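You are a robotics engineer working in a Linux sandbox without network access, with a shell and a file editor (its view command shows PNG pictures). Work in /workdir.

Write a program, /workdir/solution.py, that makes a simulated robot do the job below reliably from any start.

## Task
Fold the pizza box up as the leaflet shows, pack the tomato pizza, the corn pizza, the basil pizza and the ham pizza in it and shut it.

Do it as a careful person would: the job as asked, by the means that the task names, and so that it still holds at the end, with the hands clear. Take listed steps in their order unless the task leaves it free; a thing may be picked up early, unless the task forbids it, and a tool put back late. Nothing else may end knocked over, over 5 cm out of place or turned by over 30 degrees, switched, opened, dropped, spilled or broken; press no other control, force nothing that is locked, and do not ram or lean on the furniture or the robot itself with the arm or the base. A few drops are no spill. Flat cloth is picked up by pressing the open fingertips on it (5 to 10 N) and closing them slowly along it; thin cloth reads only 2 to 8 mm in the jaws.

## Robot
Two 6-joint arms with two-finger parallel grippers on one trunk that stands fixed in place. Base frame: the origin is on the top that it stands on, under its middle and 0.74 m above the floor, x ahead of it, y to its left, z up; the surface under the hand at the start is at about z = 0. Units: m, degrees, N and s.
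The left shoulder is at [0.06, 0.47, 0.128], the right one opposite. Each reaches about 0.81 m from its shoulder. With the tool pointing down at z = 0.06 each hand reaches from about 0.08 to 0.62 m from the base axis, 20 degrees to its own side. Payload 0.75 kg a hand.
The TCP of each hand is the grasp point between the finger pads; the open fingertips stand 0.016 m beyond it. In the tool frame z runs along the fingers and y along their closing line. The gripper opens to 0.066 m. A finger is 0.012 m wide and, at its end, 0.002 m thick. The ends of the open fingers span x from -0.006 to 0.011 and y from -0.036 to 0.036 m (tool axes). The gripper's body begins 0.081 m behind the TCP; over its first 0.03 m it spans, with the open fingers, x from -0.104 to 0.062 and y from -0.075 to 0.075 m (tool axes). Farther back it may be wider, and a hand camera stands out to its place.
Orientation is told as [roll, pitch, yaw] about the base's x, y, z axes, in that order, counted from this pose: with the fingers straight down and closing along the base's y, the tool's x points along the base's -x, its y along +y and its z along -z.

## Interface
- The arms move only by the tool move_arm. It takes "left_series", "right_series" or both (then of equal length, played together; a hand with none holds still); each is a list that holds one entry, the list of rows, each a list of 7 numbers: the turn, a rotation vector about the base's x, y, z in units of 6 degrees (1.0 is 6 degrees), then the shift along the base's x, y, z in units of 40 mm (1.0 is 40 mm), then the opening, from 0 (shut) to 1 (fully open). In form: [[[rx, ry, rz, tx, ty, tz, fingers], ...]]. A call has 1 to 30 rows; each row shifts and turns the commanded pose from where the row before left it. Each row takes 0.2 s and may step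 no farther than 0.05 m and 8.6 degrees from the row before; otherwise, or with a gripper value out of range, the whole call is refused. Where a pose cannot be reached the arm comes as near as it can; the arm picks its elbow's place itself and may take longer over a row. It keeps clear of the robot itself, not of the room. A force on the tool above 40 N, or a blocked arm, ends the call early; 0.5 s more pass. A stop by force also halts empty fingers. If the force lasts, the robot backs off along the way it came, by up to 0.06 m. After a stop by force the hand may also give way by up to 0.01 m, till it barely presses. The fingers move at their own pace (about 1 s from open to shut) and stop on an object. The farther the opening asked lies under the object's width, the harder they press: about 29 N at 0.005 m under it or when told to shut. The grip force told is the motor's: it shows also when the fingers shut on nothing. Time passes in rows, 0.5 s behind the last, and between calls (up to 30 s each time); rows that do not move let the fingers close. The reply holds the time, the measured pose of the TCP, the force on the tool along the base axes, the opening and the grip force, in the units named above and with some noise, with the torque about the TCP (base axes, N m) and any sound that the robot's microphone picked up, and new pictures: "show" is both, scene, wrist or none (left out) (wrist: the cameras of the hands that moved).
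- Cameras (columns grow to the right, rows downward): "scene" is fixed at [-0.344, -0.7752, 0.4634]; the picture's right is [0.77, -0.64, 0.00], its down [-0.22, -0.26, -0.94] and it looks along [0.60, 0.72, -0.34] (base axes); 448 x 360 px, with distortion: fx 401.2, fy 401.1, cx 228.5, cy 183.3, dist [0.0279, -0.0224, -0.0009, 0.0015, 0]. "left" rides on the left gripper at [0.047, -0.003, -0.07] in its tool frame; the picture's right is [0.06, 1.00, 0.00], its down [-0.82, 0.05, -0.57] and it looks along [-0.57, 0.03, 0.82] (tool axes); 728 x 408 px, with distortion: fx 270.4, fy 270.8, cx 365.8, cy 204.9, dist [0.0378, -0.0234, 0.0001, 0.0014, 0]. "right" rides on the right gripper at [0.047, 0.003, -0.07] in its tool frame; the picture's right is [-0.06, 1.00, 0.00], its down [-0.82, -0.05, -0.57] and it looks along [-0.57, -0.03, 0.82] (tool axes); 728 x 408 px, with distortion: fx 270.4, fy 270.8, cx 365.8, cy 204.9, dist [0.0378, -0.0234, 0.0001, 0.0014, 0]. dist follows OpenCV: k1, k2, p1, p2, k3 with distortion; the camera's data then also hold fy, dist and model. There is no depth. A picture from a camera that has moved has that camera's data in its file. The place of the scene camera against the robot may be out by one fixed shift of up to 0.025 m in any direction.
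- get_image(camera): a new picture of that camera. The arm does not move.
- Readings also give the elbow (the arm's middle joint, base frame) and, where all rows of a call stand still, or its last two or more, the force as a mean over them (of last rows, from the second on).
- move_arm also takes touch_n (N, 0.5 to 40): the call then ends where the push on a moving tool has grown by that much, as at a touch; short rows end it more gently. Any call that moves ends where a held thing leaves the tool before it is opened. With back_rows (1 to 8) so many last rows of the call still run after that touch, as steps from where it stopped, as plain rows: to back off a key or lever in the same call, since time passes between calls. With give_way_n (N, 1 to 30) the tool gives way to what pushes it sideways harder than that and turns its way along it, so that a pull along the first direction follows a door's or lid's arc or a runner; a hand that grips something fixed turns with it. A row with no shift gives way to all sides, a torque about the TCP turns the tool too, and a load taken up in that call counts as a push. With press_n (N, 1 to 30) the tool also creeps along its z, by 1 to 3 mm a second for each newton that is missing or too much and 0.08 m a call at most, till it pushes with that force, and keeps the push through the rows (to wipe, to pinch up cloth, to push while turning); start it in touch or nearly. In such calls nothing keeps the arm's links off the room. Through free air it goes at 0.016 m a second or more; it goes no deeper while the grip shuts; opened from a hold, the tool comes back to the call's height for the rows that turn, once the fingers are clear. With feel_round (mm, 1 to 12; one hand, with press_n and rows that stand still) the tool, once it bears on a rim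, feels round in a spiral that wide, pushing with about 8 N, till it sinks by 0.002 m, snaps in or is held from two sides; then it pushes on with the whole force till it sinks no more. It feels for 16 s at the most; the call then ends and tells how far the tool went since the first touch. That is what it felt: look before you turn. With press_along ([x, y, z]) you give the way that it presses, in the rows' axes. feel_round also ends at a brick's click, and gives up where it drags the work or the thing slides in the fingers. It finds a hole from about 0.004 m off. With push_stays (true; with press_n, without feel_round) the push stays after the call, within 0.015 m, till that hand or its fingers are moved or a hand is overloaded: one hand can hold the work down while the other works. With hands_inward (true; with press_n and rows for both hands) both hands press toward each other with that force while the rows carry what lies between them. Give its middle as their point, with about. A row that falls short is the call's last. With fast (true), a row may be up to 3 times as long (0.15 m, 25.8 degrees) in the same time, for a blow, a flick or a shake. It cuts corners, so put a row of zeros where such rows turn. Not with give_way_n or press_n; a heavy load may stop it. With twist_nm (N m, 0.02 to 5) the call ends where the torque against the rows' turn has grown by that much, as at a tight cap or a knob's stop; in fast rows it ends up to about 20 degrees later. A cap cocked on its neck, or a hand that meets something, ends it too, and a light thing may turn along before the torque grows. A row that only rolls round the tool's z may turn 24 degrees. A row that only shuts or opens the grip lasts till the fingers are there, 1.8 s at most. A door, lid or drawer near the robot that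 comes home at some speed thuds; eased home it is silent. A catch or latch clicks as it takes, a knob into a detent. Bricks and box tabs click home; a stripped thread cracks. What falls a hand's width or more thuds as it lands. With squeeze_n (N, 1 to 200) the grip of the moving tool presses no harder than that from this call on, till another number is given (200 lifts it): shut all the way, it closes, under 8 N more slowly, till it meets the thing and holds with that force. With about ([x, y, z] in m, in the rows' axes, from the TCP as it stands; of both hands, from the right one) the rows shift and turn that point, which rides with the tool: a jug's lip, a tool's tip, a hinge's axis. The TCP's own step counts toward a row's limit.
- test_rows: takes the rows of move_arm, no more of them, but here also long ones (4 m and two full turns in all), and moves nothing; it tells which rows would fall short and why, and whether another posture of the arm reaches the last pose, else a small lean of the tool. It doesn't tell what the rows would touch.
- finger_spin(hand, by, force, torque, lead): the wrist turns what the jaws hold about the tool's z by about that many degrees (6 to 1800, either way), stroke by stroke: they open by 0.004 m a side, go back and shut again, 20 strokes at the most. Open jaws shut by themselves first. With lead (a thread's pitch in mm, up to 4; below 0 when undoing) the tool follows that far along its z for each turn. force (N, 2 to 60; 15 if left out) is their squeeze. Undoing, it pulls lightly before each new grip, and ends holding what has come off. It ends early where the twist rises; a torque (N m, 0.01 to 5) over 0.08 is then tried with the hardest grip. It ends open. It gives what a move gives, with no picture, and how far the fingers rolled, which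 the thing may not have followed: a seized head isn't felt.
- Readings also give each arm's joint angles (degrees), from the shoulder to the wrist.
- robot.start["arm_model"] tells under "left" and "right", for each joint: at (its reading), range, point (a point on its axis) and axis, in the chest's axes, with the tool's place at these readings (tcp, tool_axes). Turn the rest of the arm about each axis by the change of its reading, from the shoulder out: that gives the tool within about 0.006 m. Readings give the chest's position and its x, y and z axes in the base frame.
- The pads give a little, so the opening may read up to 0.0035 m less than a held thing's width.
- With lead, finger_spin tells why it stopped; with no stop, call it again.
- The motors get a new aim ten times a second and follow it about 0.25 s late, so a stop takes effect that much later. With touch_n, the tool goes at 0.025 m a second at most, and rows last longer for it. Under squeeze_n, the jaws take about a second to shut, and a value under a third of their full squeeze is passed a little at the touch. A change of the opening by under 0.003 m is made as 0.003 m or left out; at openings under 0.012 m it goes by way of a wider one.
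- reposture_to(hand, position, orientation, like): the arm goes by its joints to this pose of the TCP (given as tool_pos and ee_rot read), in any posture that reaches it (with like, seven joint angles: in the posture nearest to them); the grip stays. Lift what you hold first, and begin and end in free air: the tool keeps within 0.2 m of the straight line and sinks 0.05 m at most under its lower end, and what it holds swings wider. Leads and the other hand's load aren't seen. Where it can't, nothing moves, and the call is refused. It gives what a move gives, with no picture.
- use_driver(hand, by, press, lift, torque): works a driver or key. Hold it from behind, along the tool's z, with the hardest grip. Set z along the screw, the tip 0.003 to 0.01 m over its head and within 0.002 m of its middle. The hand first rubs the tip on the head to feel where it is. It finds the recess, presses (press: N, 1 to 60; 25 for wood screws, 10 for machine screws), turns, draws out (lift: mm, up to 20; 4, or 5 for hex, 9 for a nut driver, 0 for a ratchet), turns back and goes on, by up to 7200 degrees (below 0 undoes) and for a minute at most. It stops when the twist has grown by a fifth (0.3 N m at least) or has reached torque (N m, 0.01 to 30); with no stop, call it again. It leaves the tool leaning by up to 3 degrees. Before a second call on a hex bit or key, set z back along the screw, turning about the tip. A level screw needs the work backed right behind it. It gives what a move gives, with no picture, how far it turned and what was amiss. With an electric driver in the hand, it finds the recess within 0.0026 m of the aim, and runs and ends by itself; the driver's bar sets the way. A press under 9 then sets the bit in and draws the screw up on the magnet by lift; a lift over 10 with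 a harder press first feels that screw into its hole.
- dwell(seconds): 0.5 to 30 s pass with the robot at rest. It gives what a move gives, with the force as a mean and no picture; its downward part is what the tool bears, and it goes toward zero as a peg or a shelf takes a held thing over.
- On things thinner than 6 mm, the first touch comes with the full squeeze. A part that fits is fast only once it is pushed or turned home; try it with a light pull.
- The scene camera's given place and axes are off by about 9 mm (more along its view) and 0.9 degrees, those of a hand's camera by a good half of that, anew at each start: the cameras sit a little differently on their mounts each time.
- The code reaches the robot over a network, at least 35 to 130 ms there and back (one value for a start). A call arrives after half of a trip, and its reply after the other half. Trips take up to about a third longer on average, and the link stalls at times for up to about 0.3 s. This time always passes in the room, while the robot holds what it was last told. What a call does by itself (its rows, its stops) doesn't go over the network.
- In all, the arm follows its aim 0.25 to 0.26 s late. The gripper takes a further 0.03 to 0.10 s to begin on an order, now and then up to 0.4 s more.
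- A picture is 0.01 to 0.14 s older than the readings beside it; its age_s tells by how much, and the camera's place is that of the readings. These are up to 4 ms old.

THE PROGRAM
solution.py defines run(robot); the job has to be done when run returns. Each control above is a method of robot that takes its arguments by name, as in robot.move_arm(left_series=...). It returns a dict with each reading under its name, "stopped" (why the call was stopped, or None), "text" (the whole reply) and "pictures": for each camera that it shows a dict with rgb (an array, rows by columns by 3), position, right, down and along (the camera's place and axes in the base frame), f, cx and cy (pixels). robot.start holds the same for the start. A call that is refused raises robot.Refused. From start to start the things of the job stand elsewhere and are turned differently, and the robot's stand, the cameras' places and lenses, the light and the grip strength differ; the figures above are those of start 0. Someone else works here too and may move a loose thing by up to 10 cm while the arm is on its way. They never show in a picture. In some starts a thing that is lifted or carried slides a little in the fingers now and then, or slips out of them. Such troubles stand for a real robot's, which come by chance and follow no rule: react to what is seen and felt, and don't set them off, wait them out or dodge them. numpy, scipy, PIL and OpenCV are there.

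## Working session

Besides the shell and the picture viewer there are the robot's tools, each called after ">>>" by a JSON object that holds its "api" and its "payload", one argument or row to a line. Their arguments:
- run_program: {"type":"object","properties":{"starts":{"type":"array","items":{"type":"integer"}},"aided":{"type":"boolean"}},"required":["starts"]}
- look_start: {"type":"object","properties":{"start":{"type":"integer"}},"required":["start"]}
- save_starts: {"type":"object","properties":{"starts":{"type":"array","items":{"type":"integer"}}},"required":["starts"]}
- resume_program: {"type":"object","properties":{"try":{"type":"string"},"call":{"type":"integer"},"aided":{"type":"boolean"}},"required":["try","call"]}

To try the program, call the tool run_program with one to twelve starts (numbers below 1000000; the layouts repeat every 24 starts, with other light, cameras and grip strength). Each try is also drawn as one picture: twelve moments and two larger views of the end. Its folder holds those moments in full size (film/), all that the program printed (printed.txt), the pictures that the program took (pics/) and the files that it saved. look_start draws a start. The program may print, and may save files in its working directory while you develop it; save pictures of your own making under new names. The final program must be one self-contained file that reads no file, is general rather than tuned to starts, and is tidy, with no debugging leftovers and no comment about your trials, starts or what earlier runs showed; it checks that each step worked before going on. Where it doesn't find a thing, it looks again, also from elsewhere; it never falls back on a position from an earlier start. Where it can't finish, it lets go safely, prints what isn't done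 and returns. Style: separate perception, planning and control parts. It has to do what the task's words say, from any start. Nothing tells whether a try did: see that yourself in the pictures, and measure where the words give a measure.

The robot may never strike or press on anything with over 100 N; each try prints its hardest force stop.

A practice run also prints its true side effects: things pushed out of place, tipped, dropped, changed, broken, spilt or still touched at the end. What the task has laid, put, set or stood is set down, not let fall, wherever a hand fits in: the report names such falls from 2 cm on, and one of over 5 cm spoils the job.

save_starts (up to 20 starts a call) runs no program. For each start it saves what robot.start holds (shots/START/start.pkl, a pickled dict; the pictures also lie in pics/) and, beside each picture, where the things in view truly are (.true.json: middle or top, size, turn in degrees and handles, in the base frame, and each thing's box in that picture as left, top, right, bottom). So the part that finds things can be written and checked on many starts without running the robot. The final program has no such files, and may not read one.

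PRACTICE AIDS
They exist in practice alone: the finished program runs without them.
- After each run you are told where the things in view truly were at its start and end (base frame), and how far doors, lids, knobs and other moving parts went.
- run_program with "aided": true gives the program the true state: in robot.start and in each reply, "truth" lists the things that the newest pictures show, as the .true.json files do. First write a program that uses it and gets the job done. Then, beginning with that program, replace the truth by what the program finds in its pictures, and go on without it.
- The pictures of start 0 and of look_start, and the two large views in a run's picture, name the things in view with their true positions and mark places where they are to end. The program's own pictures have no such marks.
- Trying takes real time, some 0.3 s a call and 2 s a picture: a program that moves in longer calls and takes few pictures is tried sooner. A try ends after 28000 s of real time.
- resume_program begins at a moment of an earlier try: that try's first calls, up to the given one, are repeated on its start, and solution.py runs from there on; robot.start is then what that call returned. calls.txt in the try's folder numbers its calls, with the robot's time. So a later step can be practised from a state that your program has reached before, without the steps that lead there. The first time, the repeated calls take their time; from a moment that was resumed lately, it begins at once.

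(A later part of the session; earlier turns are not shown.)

```bash
cd /workdir && wc -l src/*.py dev.py mock.py && cat src/h_lid.py
```

```text
  144 src/a_geometry.py
  105 src/a_model.py
  353 src/b_perception.py
   65 src/c_pizza.py
  233 src/d_control.py
  198 src/e_bench.py
  204 src/f_fold.py
  109 src/g_front.py
  148 src/h_lid.py
  135 src/i_pack.py
   16 src/z_run.py
  124 dev.py
   54 mock.py
 1888 total


# =============================================================== planning: the lid

class Lid:
    """The lid hand pushes the lid from behind; the front hand steadies the box and tucks the flap in."""

    FACE = 20.6         # degrees by which the fingers' pushing face slopes from the tool's axis
    LENGTH = 174.5

    def __init__(self, bench):
        self.bench, self.arms, self.world = bench, bench.arms, bench.world
        self.hand, self.helper = bench.lid_hand, bench.front_hand

    def lookout(self):
        return self.bench.aim((0, 250, 235), (0, -0.1, -1), (0, 1, 0))

    def on_flap(self, angle, opening, back=0):
        """The fingers on both sides of the flap, with the lid this far off the table."""
        lean, lid = 0.6 * angle, min(angle / 2, 10)
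        fingers = np.array([0, sin(lean), -cos(lean)])
        folds = {"back wall": angle - lid, "lid": lid, "lid flap": self.world.angle("lid flap") - angle + lean}
        return self.bench.aim(self.bench.on_panel("lid flap", (0, 334.7, 1.5), folds) - back * fingers,
                              fingers, (1, 0, 0), opening)

    def behind(self, wall, lid, newtons=0):
        """The fingers bear the lid by its corner while it is low, and from the upright on at its middle."""
        angle, folds = wall + lid, {"back wall": wall, "lid": lid}
        tilt, along = np.interp(angle, [40, 65, 120, 180], [30, 45, 45, 25]), np.interp(angle, [72, 98], [155, 85])
        if angle < 90 - tilt + self.FACE:
            face = np.array([0, -sin(tilt - self.FACE), -cos(tilt - self.FACE)])
            place = self.bench.on_panel("lid", (0, 141.5 + self.LENGTH, 0), folds) + face * (self.LENGTH - along)
        else:
            place = self.bench.on_panel("lid", (0, 141.5 + along, 0), folds)
        aside = np.interp(angle, [25, 60], [55, 0])     # keeps the wrist off its own shoulder
        return self.bench.aim(place + [aside, 5 * cos(tilt), -5 * sin(tilt)],
                              (0, -sin(tilt), -cos(tilt)), (0, 1, 0), 50, -newtons * UP)

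    def tuck(self, lid, flap, back=0):
        """The front hand's fingertips on the outside of the flap."""
        place = self.bench.on_panel("lid flap", (0, 335.7, 0), {"back wall": 90, "lid": lid, "lid flap": flap})
        return self.bench.aim(place - [0, 3.5 + back, 3.5], (0, 1, -1), (0, -1, 0), 50)

    def lift(self):
        arms, hand = self.arms, self.hand
        self.bench.travel(hand, self.on_flap(0, 40, 30), 0.15)
        arms.go(hand, self.on_flap(0, 40), step=0.01)
        arms.settle(hand)
        arms.go(hand, self.on_flap(0, 0), self.on_flap(0, 0), squeeze_n=20)
        if hand.opening > 0.9 * MM:
            arms.go(hand, *[self.on_flap(angle, 0) for angle in sweep(0, 55, 2.5)])
            arms.dwell(8)
            arms.go(hand, *[self.on_flap(angle, 0) for angle in sweep(55, 25, 3)])
        free = hand.aim.but(opening=40 * MM)
        arms.go(hand, free, free.shifted(-0.05 * free.axes[:, 2]), step=0.012)

    def push_up(self, last):
        """Stands the back wall up and takes the lid on to this angle."""
        wall, lid = max(8, self.world.angle("back wall") - 4), max(0, self.world.angle("lid"))
        start = self.behind(wall, lid)
        self.bench.travel(self.hand, start.shifted(self.bench.way((0, 20, 10 * (wall + lid > 90))) * MM), 0.23)
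        self.arms.go(self.hand, start, step=0.01)
        self.arms.go(self.hand, *[self.behind(angle, lid) for angle in sweep(wall, 90, 3)],
                     *[self.behind(90, angle) for angle in sweep(lid, max(lid, last), 2.5)])

    def let_back(self, now, wall, lid):
        """Follows the lid as it springs back from this angle to its rest."""
        way = [self.behind(90 + (wall - 90) * share, now + (lid - now) * share) for share in sweep(0, 1, 0.06)]
        self.arms.go(self.hand, *way, way[-1].shifted(self.bench.way((0, 25, 10)) * MM))

    def see(self, wall, lid, doubt):
        self.world.loosen(4 * MM, 1.5)
        self.world.expect("back wall", wall, doubt)
        self.world.expect("lid", lid, 5)
        self.bench.inspect(self.hand, self.lookout, 0.23)

    def steady(self):
        """The front hand presses on the front wall's top."""
        touch = self.bench.aim((0, -84, 55), (0, 1, -1), (0, -1, 0), 50)
        self.bench.travel(self.helper, touch.shifted(8 * MM * UP))
        self.arms.settle(self.helper)
        self.arms.go(self.helper, touch, touch.but(push=-9 * UP), step=0.004)

    def tuck_flap(self):
        arms, hand, helper, way = self.arms, self.hand, self.helper, self.bench.way
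        free = helper.aim.but(push=(0, 0, 0))
        arms.go(helper, free, free.shifted(way((0, -25, 10)) * MM), self.tuck(72, 88, 15))
        arms.go(hand, *[self.behind(90, lid) for lid in sweep(55, 72, 2.5)])
        arms.settle(hand)
        arms.track(helper, self.tuck(72, 108), self.tuck(72, 108))
        arms.move({hand: [self.behind(90, lid) for lid in range(73, 80)],
                   helper: [self.tuck(lid, 108) for lid in range(73, 80)]})
        arms.go(helper, self.tuck(79, 108, 10), step=0.004)
        arms.go(helper, helper.aim.shifted(way((0, -40, 20)) * MM))

    def press_home(self):
        arms, hand = self.arms, self.hand
        arms.go(hand, *[self.behind(90, lid) for lid in range(80, 88)], self.behind(90, 90, 4), degrees=1)
        arms.dwell(15)
        arms.go(hand, self.behind(90, 90).shifted(15 * MM * UP), step=0.003)
        arms.go(hand, hand.aim.shifted(self.bench.way((0, 30, 75)) * MM), step=0.01)

    def stays_shut(self):
        bench, world = self.bench, self.world
        self.arms.dwell(10)
        world.loosen(3 * MM, 1)
        for name, angle, doubt in (("back wall", 88, 1.5), ("lid", 90, 3), ("lid flap", 89, 2)):
            world.expect(name, angle, doubt)
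        if not bench.look_from(self.hand, bench.overview(self.hand, 150, 170), 0.17):
            return False
        for camera in (-1, 1):
            bench.look_from(self.hand, bench.aim((10 * camera, -20, 110), DOWN, (camera, 0, 0)))
        return world.angle("back wall") + world.angle("lid") > 173


def raise_back_wall(bench):
    lid, world = Lid(bench), bench.world
    bench.inspect(bench.front_hand, lambda: bench.overview(bench.front_hand, 100, 130))
    bench.hold(bench.front_hand, -30)
    lid.see(0, 0, 1)
    for _ in range(4):
        if world.angle("back wall") < 9:
            lid.lift()
            lid.see(15, 2, 10)
        else:
            lid.push_up(18)
            bench.arms.dwell(8)
            lid.let_back(18, 38, 3)
            lid.see(38, 3, 12)
        if world.angle("back wall") > 28:
            bench.unhold(bench.front_hand)
            return
    raise Unfinished("the back wall does not stay up")


def shut_lid(bench):
    lid, world = Lid(bench), bench.world
    for _ in range(3):
        bench.inspect(bench.lid_hand, lid.lookout, 0.23)
        bench.inspect(bench.front_hand, lambda: bench.overview(bench.front_hand, 130, 130))
        lid.steady()
        lid.push_up(55)
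        lid.tuck_flap()
        lid.press_home()
        if lid.stays_shut():
            return
        lid.see(48, 56, 8)
    raise Unfinished("the lid does not stay shut")
```

```bash
cd /workdir && cat src/a_model.py src/f_fold.py
```

```text
# =============================================================== the box's model

def box_panels():
    """name: (parent, crease's middle, outward direction, convex outline) of the flat blank, in mm.

    The box's frame has x away from the robot's mast, y toward the lid and z up."""
    both = lambda half: half + [(-x, y) for x, y in half[::-1]]
    panels = {
        "base": (None, (0, 0), (1, 0), both([(86.5, -91.5), (86.5, 91.5)])),
        "front wall": ("base", (0, -91.5), (0, -1), both([(87, -141.5), (87, -91.5)])),
        "wall top": ("front wall", (0, -141.5), (0, -1), both([(84, -148.5), (84, -141.5)])),
        "inner wall": ("wall top", (0, -148.5), (0, -1), both([(81, -198), (84, -148.5)])),
        "back wall": ("base", (0, 91.5), (0, 1), both([(87, 91.5), (87, 141.5)])),
        "lid": ("back wall", (0, 141.5), (0, 1), both([(82, 141.5), (82, 314.7)])),
        "lid flap": ("lid", (0, 314.7), (0, 1), both([(77.5, 314.7), (65.5, 356.5)])),
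    }
    for side, s in (("near", -1), ("far", 1)):
        mirrored = lambda outline: [(s * x, y) for x, y in outline]
        panels[f"{side} wall"] = ("base", (s * 86.5, 0), (s, 0),
                                  mirrored([(86.5, -88), (136.5, -88), (136.5, 88), (86.5, 88)]))
        panels[f"{side} front ear"] = (f"{side} wall", (s * 112, -88), (0, -1), mirrored(
            [(89.5, -88), (89.5, -149), (124.5, -149), (134.5, -129), (134.5, -88)]))
        panels[f"{side} back ear"] = (f"{side} wall", (s * 112, 88), (0, 1), mirrored(
            [(89.5, 88), (134.5, 88), (134.5, 125), (125, 144.5), (89.5, 144.5)]))
        panels[f"{side} wing"] = ("lid", (s * 82, 230), (s, 0), mirrored(
            [(82, 146), (96, 152), (110, 166), (123.7, 192), (123.7, 292), (82, 308)]))
    return panels


def edge_samples(panels, card):
    """Points on both faces' outlines of all panels: panel number, flat place and direction."""
    samples = []
    for number, (_, _, _, outline) in enumerate(panels.values()):
        corners = np.array(outline, float) * MM
        for a, b in zip(corners, np.roll(corners, -1, 0)):
            length = np.linalg.norm(b - a)
            for s in np.arange(3 * MM, length - 2 * MM, 4 * MM):
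                point = a + (b - a) * s / length
                on_tab = point[1] < -197 * MM and 28 * MM < abs(point[0]) < 67 * MM
                samples += [(number, [*point, z], [*unit(b - a), 0]) for z in (0, card) if not on_tab]
    return [np.array(column) for column in zip(*samples)]


class Box:
    """The blank as the leaflet draws it."""

    CARD = 3 * MM
    PANELS = box_panels()
    NAMES = list(PANELS)
    EDGE_PANEL, EDGE_POINT, EDGE_ALONG = edge_samples(PANELS, CARD)


def box_frame(place):
    """Origin and axes of the box from its middle and the heading of its lid."""
    x, y, heading = place
    toward_lid = np.array([np.cos(heading), np.sin(heading), 0.0])
    across = np.cross(toward_lid, UP)
    return np.array([x, y, 0.0]), np.column_stack([across * np.sign(across[0]), toward_lid, UP])


def panel_poses(angles, frame):
    """For each panel the matrix and shift that take its flat points to the base frame."""
    mats, shifts = [], []
    for (parent, middle, outward, _), angle in zip(Box.PANELS.values(), angles):
        if parent is None:
            shift, mat = frame
        else:
            k = Box.NAMES.index(parent)
            hinge = np.array([middle[0] * MM, middle[1] * MM, Box.CARD / 2])
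            fold = rot(np.array([outward[1], -outward[0], 0]) * angle)
            mat, shift = mats[k] @ fold, shifts[k] + mats[k] @ (hinge - fold @ hinge)
        mats.append(mat)
        shifts.append(shift)
    return np.array(mats), np.array(shifts)


def carried(poses, panel, flat):
    return np.einsum("nij,nj->ni", poses[0][panel], flat) + poses[1][panel]


def borne_by(*names):
    """Marks the panels of these names and those that hang on them."""
    marks = np.zeros(len(Box.NAMES), bool)
    for k, (panel, (parent, *_)) in enumerate(Box.PANELS.items()):
        marks[k] = panel in names or (parent is not None and marks[Box.NAMES.index(parent)])
    return marks


def box_covers(poses, eye, points, which=None):
    """Whether the rays from the eye through the points meet the card (of the marked panels)."""
    covered = np.zeros(len(points), bool)
    for k, (mat, shift, (_, _, _, outline)) in enumerate(zip(*poses, Box.PANELS.values())):
        if which is not None and not which[k]:
            continue
        start, rays = (eye - shift) @ mat, (points - eye) @ mat
        corners = np.array(outline) * MM
        inward = (np.roll(corners, -1, 0) - corners)[:, ::-1] * [-1, 1]
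        inward *= np.sign(((corners.mean(0) - corners) * inward).sum(1))[:, None]
        for z in np.linspace(0, Box.CARD, 3):
            far = (z - start[2]) / (rays[:, 2] + 1e-12)
            hit = start[:2] + rays[:, :2] * far[:, None]
            covered |= (far > 0) & (hit @ inward.T >= (corners * inward).sum(1)).all(1)
    return covered


# =============================================================== planning: folding

class Fold(NamedTuple):
    """How a panel that lies flat on the table is creased."""
    crease: str
    edge: tuple         # panel and flat place of the edge that the outer finger catches
    camera: tuple       # side on which the hand's camera stands
    along: float        # where the hand works, along the crease toward the camera
    vantage: tuple      # where the hand looks at the panel
    enough: float       # degrees at which the panel has to come to rest
    bend: float         # degrees to which it is bent for that, as card springs back
    height: float = 50  # how high the panel may stand


FOLDS = {fold.crease: fold for fold in (
    Fold("near wall", ("near wall", (-136.5, 0)), (0, 1, 0), 20, (-60, 110), 87, 158),
    Fold("far wall", ("far wall", (136.5, 0)), (0, 1, 0), 20, (60, 110), 87, 158),
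    Fold("inner wall", ("inner wall", (0, -198)), (-1, 0, 0), 0, (0, -120), 76, 148),
    Fold("front wall", ("inner wall", (0, -150)), (-1, 0, 0), 0, (0, -110), 14, 42, height=90),
    Fold("lid flap", ("lid flap", (0, 356.5)), (1, 0, 0), 30, (45, 290), 73, 136),
    Fold("far wing", ("far wing", (123.7, 230)), (0, 1, 0), 0, (55, 280), 84, 151),
    Fold("near wing", ("near wing", (-123.7, 230)), (0, 1, 0), 0, (-55, 280), 84, 151),
)}


class Stroke:
    """One fingertip pins the card inside a crease; the other draws the panel up as the hand rolls and closes."""

    ROLL = 41           # degrees; the card clings to a finger that leans further
    PRESS = 24          # N on the pinning fingertip

    def __init__(self, bench, hand, fold, bend):
        self.bench, self.hand, self.fold, self.bend = bench, hand, fold, bend
        _, middle, outward, _ = Box.PANELS[fold.crease]
        self.out = np.array([*outward, 0.0])
        self.hinge = np.array([*middle, 3.0]) + np.array(fold.camera) * fold.along
        edge = bench.on_panel(fold.edge[0], (*fold.edge[1], 1.5)) - self.hinge
        reach, self.rise = edge @ self.out, (edge[2] + 1.5) * (edge[2] > 3)
        self.radius = np.hypot(reach, self.rise)
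        self.flat = self.rise < 0.24 * reach
        self.inset = np.clip(61 - reach, 4.5, 15 if self.flat else self.radius - 8)

    def at(self, roll, opening, under=0, press=PRESS, pull=0):
        """The inner fingertip at its place; under is how much narrower than that the fingers are told to be."""
        across = self.out * cos(roll) + UP * sin(roll)
        aim = self.bench.aim(self.hinge - self.out * self.inset + across * opening / 2,
                             self.out * sin(roll) - UP * cos(roll), self.fold.camera,
                             max(0, opening - under), -press * UP - pull * self.out)
        return aim.but(lever=-opening / 2 * MM * np.sign(aim.axes[:, 1] @ self.bench.way(across)))

    def span(self, roll):
        """The opening at which the outer fingertip stays at the panel's edge."""
        return self.inset * cos(roll) + np.sqrt(max(0, self.radius ** 2 - (self.rise + self.inset * sin(roll)) ** 2))

    def last_opening(self):
        """The opening at which the rolled hand has bent the panel fully."""
        inset = max(3, self.inset - self.slip())
        return (inset * sin(self.bend) + 1.5 * cos(self.bend) + 1.5) / sin(self.bend - self.ROLL)

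    def run(self):
        self.set_down()
        self.draw_up()
        if self.bend > 90 and (self.hand.grip > 2 or not self.flat):
            self.close()
        self.bench.arms.dwell(8)
        self.release()

    def set_down(self):
        bench, arms, hand = self.bench, self.bench.arms, self.hand
        over = self.at(0, 66, press=0)
        bench.travel(hand, over.shifted(bench.way(self.out * 6 + UP * 8) * MM))
        arms.settle(hand)
        arms.go(hand, over.shifted(6 * MM * UP), over, self.at(0, 66, press=7), step=0.004)
        if self.rise > 2.5 or hand.tips(bench.way(self.out))[0][2] < hand.tips(bench.way(self.out))[1][2] + 2 * MM:
            bench.world.touched(hand, hand.aim.lever, Box.CARD)

    def draw_up(self):
        arms, hand, opening = self.bench.arms, self.hand, self.span(0)
        first, pull = (-np.degrees(3.2 / opening), 7) if self.flat else (0, 0)
        arms.go(hand, self.at(0, 66), self.at(first, 66), *[self.at(first, opening, 1)] * 2,
                squeeze_n=16 if self.flat else 10)
        arms.go(hand, *[self.at(first, opening, 8, pull=pull)] * 2)
        if self.flat:
            slack = hand.opening / MM - opening
            arms.go(hand, *[self.at(roll, self.span(roll) + slack, 8 + max(0, slack), pull=pull * (roll < 30))
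                            for roll in (*np.arange(first + 1, 18, 1.5), *sweep(18, self.ROLL, 2))])
            return
        for before, roll in zip((first, 12, 24), (12, 24, self.ROLL)):
            opening = max(self.last_opening(), hand.opening / MM + max(-6, self.span(roll) - self.span(before)))
            arms.go(hand, self.at(roll, opening, min(6, opening - self.last_opening())), degrees=3)

    def slip(self):
        """How far the pinning fingertip has slid toward the crease."""
        tip = self.bench.local(self.hand.tips(self.bench.way(self.out))[0])
        return self.inset + (tip - self.hinge) @ self.out

    def close(self):
        hand, before = self.hand, np.inf
        while self.last_opening() + 1 < hand.opening / MM < before - 0.7:
            before, end = hand.opening / MM, self.last_opening()
            opening = max(end, before - 2)
            self.bench.arms.go(hand, self.at(self.ROLL, opening, min(6, opening - end)), squeeze_n=13)

    def release(self):
        """Opens with the card still pinned, so that the panel does not push the box away as it springs back."""
        hand, opening = self.hand, min(62, self.hand.opening / MM) + 3.5
        self.inset -= self.slip()
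        hand.aim = hand.aim.but(opening=opening * MM)
        free = self.at(self.ROLL - 5, 66, press=0)
        self.bench.arms.go(hand, *[self.at(self.ROLL, wider, press=12) for wider in sweep(opening, 66, 3)],
                           self.at(self.ROLL, 66, press=0), free,
                           free.shifted(self.bench.way(UP * 30 + self.out * 4) * MM),
                           free.shifted((20 + self.fold.height) * MM * UP))


def crease(bench, name):
    """Strokes a panel up till it is seen to rest far enough."""
    fold, hand, world = FOLDS[name], bench.lid_hand, bench.world
    bend = fold.bend
    for attempt in range(10):
        bench.inspect(hand, lambda: bench.vantage(*fold.vantage, fold.camera))
        angle = world.angle(name)
        if angle >= fold.enough:
            return
        bend = min(bend + 3 * (angle > 70), 170)
        try:
            Stroke(bench, hand, fold, bend).run()
        except Stopped:
            bench.let_go(hand)
        world.loosen(7 * MM, 2)
        world.expect(name, min(0.62 * (bend - 8), angle + 40), 30)
        for ear in Box.NAMES:
            if Box.PANELS[ear][0] == name and "ear" in ear:
                world.expect(ear, -10, 12)
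    raise Unfinished(f"the {name} does not stay up")


def fold_side_walls(bench):
    """The near wall goes first where the mast leaves room for it; the box is then carried to where both are free."""
    room = np.linalg.norm((bench.local(np.zeros(3)) - [-108, FOLDS["near wall"].along, 0])[:2])
    first, second = ("near", "far") if room >= 128 else ("far", "near")
    crease(bench, f"{first} wall")
    bench.place_box(first, 0.185 + 0.007 * SIDES[first], 0.115)
    crease(bench, f"{second} wall")


def turn_ear(bench, hand, side, end, bend):
    """Takes an ear loosely between the fingers from above, and turns it in."""
    arms, world, ear, wall = bench.arms, bench.world, f"{side} {end} ear", f"{side} wall"
    outward = np.array([*Box.PANELS[ear][2], 0])
    flat = np.array([116.5 * SIDES[side], 0, 1.5]) + outward * (129 if end == "front" else 126)

    def at(angle, opening, lean=91):
        return bench.aim(bench.on_panel(ear, flat, {ear: angle, wall: lean}), DOWN,
                         bench.panel(ear, {ear: angle, wall: 90})[0] @ outward, opening)
    first, rest = world.angle(ear), 0.67 * (bend - 12)
    around = at(first, 30, world.angle(wall))
    bench.travel(hand, around.shifted(35 * MM * UP))
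    arms.go(hand, around, at(first, 5), step=0.01)
    arms.go(hand, *[at(angle, 5) for angle in sweep(first, bend, 6)])
    arms.dwell(8)
    arms.go(hand, *[at(angle, 9) for angle in sweep(bend - 5, rest, 6)], at(rest, 24), at(rest, 24).shifted(70 * MM * UP))
    world.expect(ear, 0.62 * (bend - 8), 3)
    world.expect(wall, world.angle(wall) - 2, 3)
    world.loosen(2 * MM, 1)


def fold_ears(bench, end):
    """One hand holds the box down while the other turns both ears at one end in."""
    hand, holder = (bench.front_hand, bench.lid_hand)[::1 if end == "front" else -1]
    way = bench.side(hand)
    bench.inspect(holder, lambda: bench.overview(holder, 100, 130))
    bench.hold(holder, 60 if end == "front" else -30)
    for side in ("far", "near"):
        ear = f"{side} {end} ear"
        bench.world.expect(ear, bench.world.angle(ear), 10)
        bench.inspect(hand, lambda: bench.vantage(50 * SIDES[side], 150 * way, (0, way, 0)))
        turn_ear(bench, hand, side, end, 153)
    bench.inspect(hand, lambda: bench.vantage(0, 150 * way, (0, way, 0)))
    bench.park(hand)
    bench.unhold(holder)
    bench.park(holder)


def fold_front_ears(bench):
    bench.place_box("far", 0.195, 0.115)
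    fold_ears(bench, "front")


def fold_back_ears(bench):
    bench.place_box("near", 0.195, 0.025)
    fold_ears(bench, "back")


def crease_front_wall(bench):
    crease(bench, "inner wall")
    crease(bench, "front wall")


def crease_lid(bench):
    for name in ("lid flap", "far wing", "near wing"):
        crease(bench, name)
```

```bash
cd /workdir && cat src/a_geometry.py src/d_control.py
```

```text
import re
from typing import NamedTuple

import cv2
import numpy as np
from scipy.optimize import least_squares

MM = 0.001
UP = np.array([0.0, 0.0, 1.0])


# =============================================================== geometry and arm model

def unit(v):
    v = np.asarray(v, float)
    return v / np.linalg.norm(v, axis=-1, keepdims=True)


def rot(vec):
    """Rotation matrix of a rotation vector."""
    return cv2.Rodrigues(np.asarray(vec, float))[0]


def rotvec(mat):
    """Rotation vector of a rotation matrix, exact for small angles too."""
    v = np.array([mat[2, 1] - mat[1, 2], mat[0, 2] - mat[2, 0], mat[1, 0] - mat[0, 1]]) / 2
    sine, cosine = np.linalg.norm(v), (np.trace(mat) - 1) / 2
    if sine < 1e-6:
        return v if cosine > 0 else cv2.Rodrigues(mat)[0].ravel()
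    return v * np.arctan2(sine, cosine) / sine


def turn(axis, degrees):
    return rot(unit(axis) * np.radians(degrees))


def nearest_rotation(mat):
    u, _, vt = np.linalg.svd(np.asarray(mat, float))
    return u @ vt


def from_rpy(rpy):
    """Tool axes (as columns) of a roll, pitch, yaw reading."""
    return (turn(UP, rpy[2]) @ turn([0, 1, 0], rpy[1]) @ turn([1, 0, 0], rpy[0])
            @ np.diag([-1.0, 1.0, -1.0]))


def to_rpy(axes):
    m = axes @ np.diag([-1.0, 1.0, -1.0])
    return np.degrees([np.arctan2(m[2, 1], m[2, 2]), -np.arcsin(m[2, 0]), np.arctan2(m[1, 0], m[0, 0])])


def tool_axes(fingers, camera_side):
    """Tool axes with the fingers along one direction and the camera toward another."""
    z = unit(fingers)
    x = unit(np.asarray(camera_side, float) - z * np.dot(camera_side, z))
    return np.column_stack([x, np.cross(z, x), z])


class Unfinished(Exception):
    """A step that cannot be completed."""


class Stopped(Unfinished):
    """A move that the robot has ended early."""


class ArmModel:
    """Kinematics of one arm, with the corrections that the pictures have shown."""

    JOINTS = [0, 1, 3, 4, 5, 6]
    TIP = np.array([4.0, 0.0, 16.0]) * MM       # middle of the fingertips from the TCP, tool axes
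    LINK_MASS = np.array([0.8, 0.32, 0.41, 0.11, 0.65])

    def __init__(self, model, chest):
        self.zero = np.radians(model["at"])[self.JOINTS]
        self.limits = np.radians(model["range"])[self.JOINTS]
        self.points = np.array(model["point"])[self.JOINTS] + chest
        self.axes = unit(np.array(model["axis"])[self.JOINTS])
        self.tcp = np.array(model["tcp"]) + chest
        self.tcp_axes = nearest_rotation(np.array(model["tool_axes"]).T)
        self.shoulder = self.points[1]
        self.correction = np.zeros(12)          # joint offsets, tip shift, tip turn

    def chain(self, q):
        """TCP, tool axes, joint axes and joint points as the motors would read them."""
        m, t, axes, points = np.eye(3), np.zeros(3), [], []
        for axis, point, angle in zip(self.axes, self.points, q - self.zero):
            axes.append(m @ axis)
            points.append(m @ point + t)
            step = rot(axis * angle)
            t = t + m @ (point - step @ point)
            m = m @ step
        return m @ self.tcp + t, m @ self.tcp_axes, np.array(axes), np.array(points)

    def solve(self, position, axes, q):
        """Joint angles near q for a TCP pose, and whether they reach it."""
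        q = np.array(q, float)
        for _ in range(40):
            p, m, ax, pt = self.chain(q)
            miss = np.r_[position - p, 0.2 * rotvec(axes @ m.T)]
            if np.abs(miss).max() < 1e-5:
                return q, True
            jac = np.r_[np.cross(ax, p - pt).T, 0.2 * ax.T]
            step = np.linalg.solve(jac.T @ jac + 1e-6 * np.eye(6), jac.T @ miss)
            step *= min(1.0, 0.4 / np.abs(step).max())
            q = np.clip(q + step, self.limits[:, 0] + 0.04, self.limits[:, 1] - 0.04)
        return q, False

    def tip(self, q, correction=None):
        """True pose of the fingertips' middle at the joint readings q."""
        c = self.correction if correction is None else correction
        p, m, _, _ = self.chain(q + c[:6])
        return p + m @ (self.TIP + c[6:9]), m @ rot(c[9:])

    def reach(self, position, axes, q):
        """Joint readings at which the fingertips truly have this pose."""
        c = self.correction
        m = axes @ rot(-c[9:])
        q, ok = self.solve(position - m @ (self.TIP + c[6:9]), m, q + c[:6])
        return q - c[:6], ok

    def posture(self, position, axes):
        """Joint readings for a pose of the fingertips, with the elbow up and the wrist not flipped, or None."""
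        heading = np.arctan2(*(position - 0.2 * axes[:, 2] - self.shoulder)[1::-1]) * np.sign(self.axes[0, 2])
        for roll in (0, 2, -2):
            q, ok = self.reach(position, axes, np.array([heading, -0.1, 1.8, 0, 1.3, roll]))
            if ok and q[4] > 0:
                return q
        return None

    def weight_torque(self, q):
        p, m, ax, pt = self.chain(q)
        centres = np.vstack([(pt[1:4] + pt[2:5]) / 2, pt[5], p - 0.11 * m[:, 2] - 0.01 * m[:, 0]])
        torque = np.zeros(6)
        for j in range(1, 6):
            lever = self.LINK_MASS[j - 1:] @ (centres[j - 1:] - pt[j])
            torque[j] = np.cross(lever, -9.81 * UP) @ ax[j]
        return torque

    def force_torque(self, q, force, lever):
        """Joint torques that make a point, lever along the closing line, push with this force."""
        p, m, ax, pt = self.chain(q)
        return np.cross(ax, p + m @ (self.TIP + [0, lever, 0]) - pt) @ force


# =============================================================== control

class Aim:
    """A place for the fingertips: pose, opening, and a push that acts lever along the closing line."""

    def __init__(self, position, axes, opening, push=(0, 0, 0), lever=0.0):
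        self.position = np.array(position, float)
        self.axes = axes
        self.opening = opening
        self.push = np.array(push, float)
        self.lever = lever

    @property
    def firm(self):
        return np.linalg.norm(self.push) >= 3

    def but(self, **changes):
        return Aim(**{**vars(self), **changes})

    def shifted(self, shift):
        return self.but(position=self.position + shift)

    def toward(self, other, share):
        mix = lambda a, b: a + (b - a) * share
        return Aim(mix(self.position, other.position), rot(rotvec(other.axes @ self.axes.T) * share) @ self.axes,
                   mix(self.opening, other.opening), mix(self.push, other.push), mix(self.lever, other.lever))


class Hand:
    """One arm: its readings, its commanded pose, and the feed-forward for its soft joints."""

    FULL = 0.066
    PLAY = np.radians([0.37, 0.55, 0.47, 0.2, 0.17, 0.33])       # lag that friction causes
    SAG = np.radians([0.0, 0.15, 0.14, 1.0, 0.5, 0.0])          # per N m of the arm's weight
    MOST_BIAS = np.radians([1.5, 1.2, 1.2, 3.0, 2.5, 2.0])
    STIFFNESS = np.array([135.0, 245.0, 228.0, 50.0, 95.0, 25.0])

    def __init__(self, name, start):
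        self.name = name
        self.model = ArmModel(start["arm_model"][name], np.array(start["chest position"]))
        self.mount = None       # the camera's pose from the fingertips
        self.white = None       # the colour in which the camera shows the table
        self.bias = np.zeros(6)
        self.lean = np.zeros(6)
        self.read(start)
        self.commanded = self.model.chain(self.q)[:2]
        self.was_halted = True
        self.aim, self.aim_q = Aim(*self.pose(), self.opening), self.q

    def read(self, reply):
        get = lambda key: np.array(reply[f"{self.name}_{key}"], float)
        coarse = np.radians(get("joint angles"))[ArmModel.JOINTS]
        self.q, ok = self.model.solve(get("tool_pos"), from_rpy(get("ee_rot")), coarse)
        if not ok or np.abs(self.q - coarse).max() > 0.01:
            self.q = coarse
        self.opening = float(get("gripper_width"))
        self.force = get("wrist_force")
        self.grip = float(get("finger_force"))

    def pose(self):
        return self.model.tip(self.q)

    def tips(self, toward):
        """The two fingertips, the one that lies toward this direction last."""
        position, axes = self.pose()
        half = axes[:, 1] * np.sign(axes[:, 1] @ toward) * self.opening / 2
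        return position - half, position + half

    def miss(self):
        return self.pose()[0] - self.aim.position

    def within_reach(self, aim):
        """The aim, drawn toward the shoulder till the arm reaches it with a little to spare."""
        inward = unit((self.model.shoulder - aim.position) * [1, 1, 0]) * 15 * MM
        for steps in range(12):
            if self.model.posture(aim.position + (steps - 1) * inward, aim.axes) is not None:
                return aim.shifted(steps * inward)
        return aim

    def correct(self, correction):
        """Takes new corrections of the arm, and restates the aim with them."""
        self.model.correction = correction
        position, axes = self.model.tip(self.aim_q)
        self.aim = self.aim.but(position=position, axes=axes)

    def halted(self):
        """After a stop the robot holds the hand where it stands."""
        self.was_halted = True
        self.commanded = self.model.chain(self.q - self.SAG * self.model.weight_torque(self.q))[:2]

    def learn(self, share=1.0):
        """Puts what the joints miss into the feed-forward; a joint that has to turn back takes up its play."""
        miss = self.aim_q - self.q
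        self.bias = np.clip(self.bias + share * miss, -self.MOST_BIAS, self.MOST_BIAS)
        self.lean = np.where(np.abs(miss) > np.radians(0.08), np.sign(miss), self.lean)

    def strain(self, q, aim):
        """How far the joints' command must lie ahead for the aim's push."""
        return self.model.force_torque(q, aim.push, aim.lever) / self.STIFFNESS

    def rows(self, aims):
        """Rows of move_arm for a series of close aims; advances the commanded pose.

        In free air a joint keeps its lag; against something firm it lags only while it turns."""
        rows, q, lean, (position, axes) = [], self.aim_q, self.lean, self.commanded
        for aim in aims:
            new_q, ok = self.model.reach(aim.position, aim.axes, q)
            if not ok:
                raise Unfinished(f"the {self.name} hand cannot reach {aim.position.round(3)}")
            kept = 0.0 if aim.firm else lean
            lean, q = np.clip(kept + (new_q - q) / np.radians(0.15), -1, 1), new_q
            ahead = self.PLAY * lean - self.SAG * self.model.weight_torque(q) + self.bias + self.strain(q, aim)
            p, m, _, _ = self.model.chain(q + ahead)
            spin, shift = np.degrees(rotvec(m @ axes.T)), p - position
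            spin *= min(1.0, 8.5 / (np.linalg.norm(spin) + 1e-9))
            shift *= min(1.0, 0.049 / (np.linalg.norm(shift) + 1e-9))
            position, axes = position + shift, rot(np.radians(spin)) @ axes
            rows.append([*map(float, spin / 6), *map(float, shift / 0.04),
                         float(np.clip(aim.opening / self.FULL, 0, 1))])
        return rows, (aims[-1], q, lean, (position, axes))

    def commit(self, state):
        self.aim, self.aim_q, self.lean, self.commanded = state


def spaced(start, aims, step, degrees):
    """The way through the aims, cut into rows no longer than step and degrees."""
    series = []
    for aim in aims:
        far = max(np.linalg.norm(aim.position - start.position) / step,
                  np.degrees(np.linalg.norm(rotvec(aim.axes @ start.axes.T))) / degrees,
                  abs(aim.opening - start.opening) / 0.015,
                  np.linalg.norm(aim.push - start.push) / 3)
        count = max(1, int(np.ceil(far - 1e-6)))
        series += [start.toward(aim, (k + 1) / count) for k in range(count)]
        start = aim
    return series


class Arms:
    """Moves the hands and takes their pictures."""

    def __init__(self, robot):
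        self.robot = robot
        self.hands = {name: Hand(name, robot.start) for name in ("left", "right")}
        self.clicks = 0

    def call(self, control, **arguments):
        """Calls a control of the robot and takes in its readings."""
        try:
            reply = getattr(self.robot, control)(**arguments)
        except self.robot.Refused as refusal:
            raise Unfinished(f"{control} was refused: {refusal}") from refusal
        for hand in self.hands.values() if control != "get_image" else ():
            hand.read(reply)
        self.clicks += reply["text"].count("click")
        return reply

    def restart(self, hand, q):
        """Sends a hand in free air to these joint angles, which makes its commanded pose known."""
        position, axes = hand.model.chain(q)[:2]
        self.call("reposture_to", hand=hand.name, position=[float(v) for v in position],
                  orientation=[float(v) for v in to_rpy(axes)], like=[float(v) for v in np.insert(np.degrees(q), 2, 0)])
        hand.commanded, hand.was_halted = (position, axes), False
        hand.aim, hand.aim_q, hand.bias = Aim(*hand.pose(), hand.aim.opening), hand.q, np.zeros(6)

    def move(self, ways, step=0.03, degrees=6.5, **options):
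        """Takes each hand of {hand: [aims]} through its aims, the hands together."""
        series = {hand: spaced(hand.aim, aims, step, degrees) for hand, aims in ways.items()}
        count, first = max(len(aims) + aims[-1].firm for aims in series.values()), 0
        while first < count:
            parts = {hand: (aims + aims[-1:] * count)[first:min(first + 30, count)] for hand, aims in series.items()}
            rows = {f"{hand.name}_series": [hand.rows(aims)[0]] for hand, aims in parts.items()}
            reply = self.call("move_arm", **rows, **options)
            short = [float(gap) for gap in re.findall(r"short by ([\d.]+) m", reply["text"])]
            stopped = reply["stopped"] or ("out of reach" if max(short, default=0) > 3 * MM else "")
            row = re.search(r"row (\d+)", stopped)
            done = int(row[1]) if row else 30
            for hand, aims in parts.items():
                hand.commit(hand.rows(aims[:max(done, 1)])[1])
            for hand in self.hands.values() if stopped else ():
                hand.halted()
                series.setdefault(hand, [hand.aim])
            if stopped and "left the tool" not in stopped:
                raise Stopped(stopped)
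            first += max(done - bool(stopped), 1)

    def go(self, hand, *aims, **options):
        self.move({hand: list(aims)}, **options)

    def track(self, hand, *aims, rows=3, **options):
        """Goes through the aims in short calls, and after each makes up for what the load has bent the arm."""
        series = spaced(hand.aim, aims, 4 * MM, 4.0)
        for first in range(0, len(series), rows):
            self.go(hand, *series[first:first + rows], **options)
            hand.learn(0.7)

    def travel(self, hand, goal, height):
        """Takes a hand through free air: up to this height, across with the wrist unwinding, and down."""
        raised = lambda aim: aim.but(push=(0, 0, 0)).shifted(UP * max(0, height - aim.position[2]))
        if hand.was_halted:
            self.go(hand, raised(hand.aim))
            self.restart(hand, hand.q)
        hand.bias = np.zeros(6)
        start, end, model = raised(hand.aim), raised(goal), hand.model
        first, last = model.reach(start.position, start.axes, hand.aim_q)[0], model.posture(end.position, end.axes)
        if last is None:
            raise Unfinished(f"the {hand.name} hand cannot reach {end.position.round(3)}")
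        across = []
        for share in np.linspace(0, 1, int(np.abs(last - first).max() / np.radians(15)) + 2)[1:-1]:
            q = first + (last - first) * share
            position, axes = model.tip(q)
            aim = start.toward(end, share).but(axes=axes)
            across.append(aim if model.reach(aim.position, axes, q)[1] else aim.but(position=position))
        self.go(hand, start, *across, end, goal)

    def settle(self, hand, within=1.0 * MM, tries=3):
        """Corrects a hand in free air by its readings."""
        for _ in range(tries):
            turned = np.linalg.norm(rotvec(hand.pose()[1] @ hand.aim.axes.T))
            near = np.linalg.norm(hand.miss()) < within and turned < np.radians(0.5)
            hand.learn()
            if near:
                break
            self.go(hand, hand.aim)

    def dwell(self, seconds):
        self.call("dwell", seconds=seconds)

    def picture(self, name):
        return self.call("get_image", camera=name)["pictures"][name]
```

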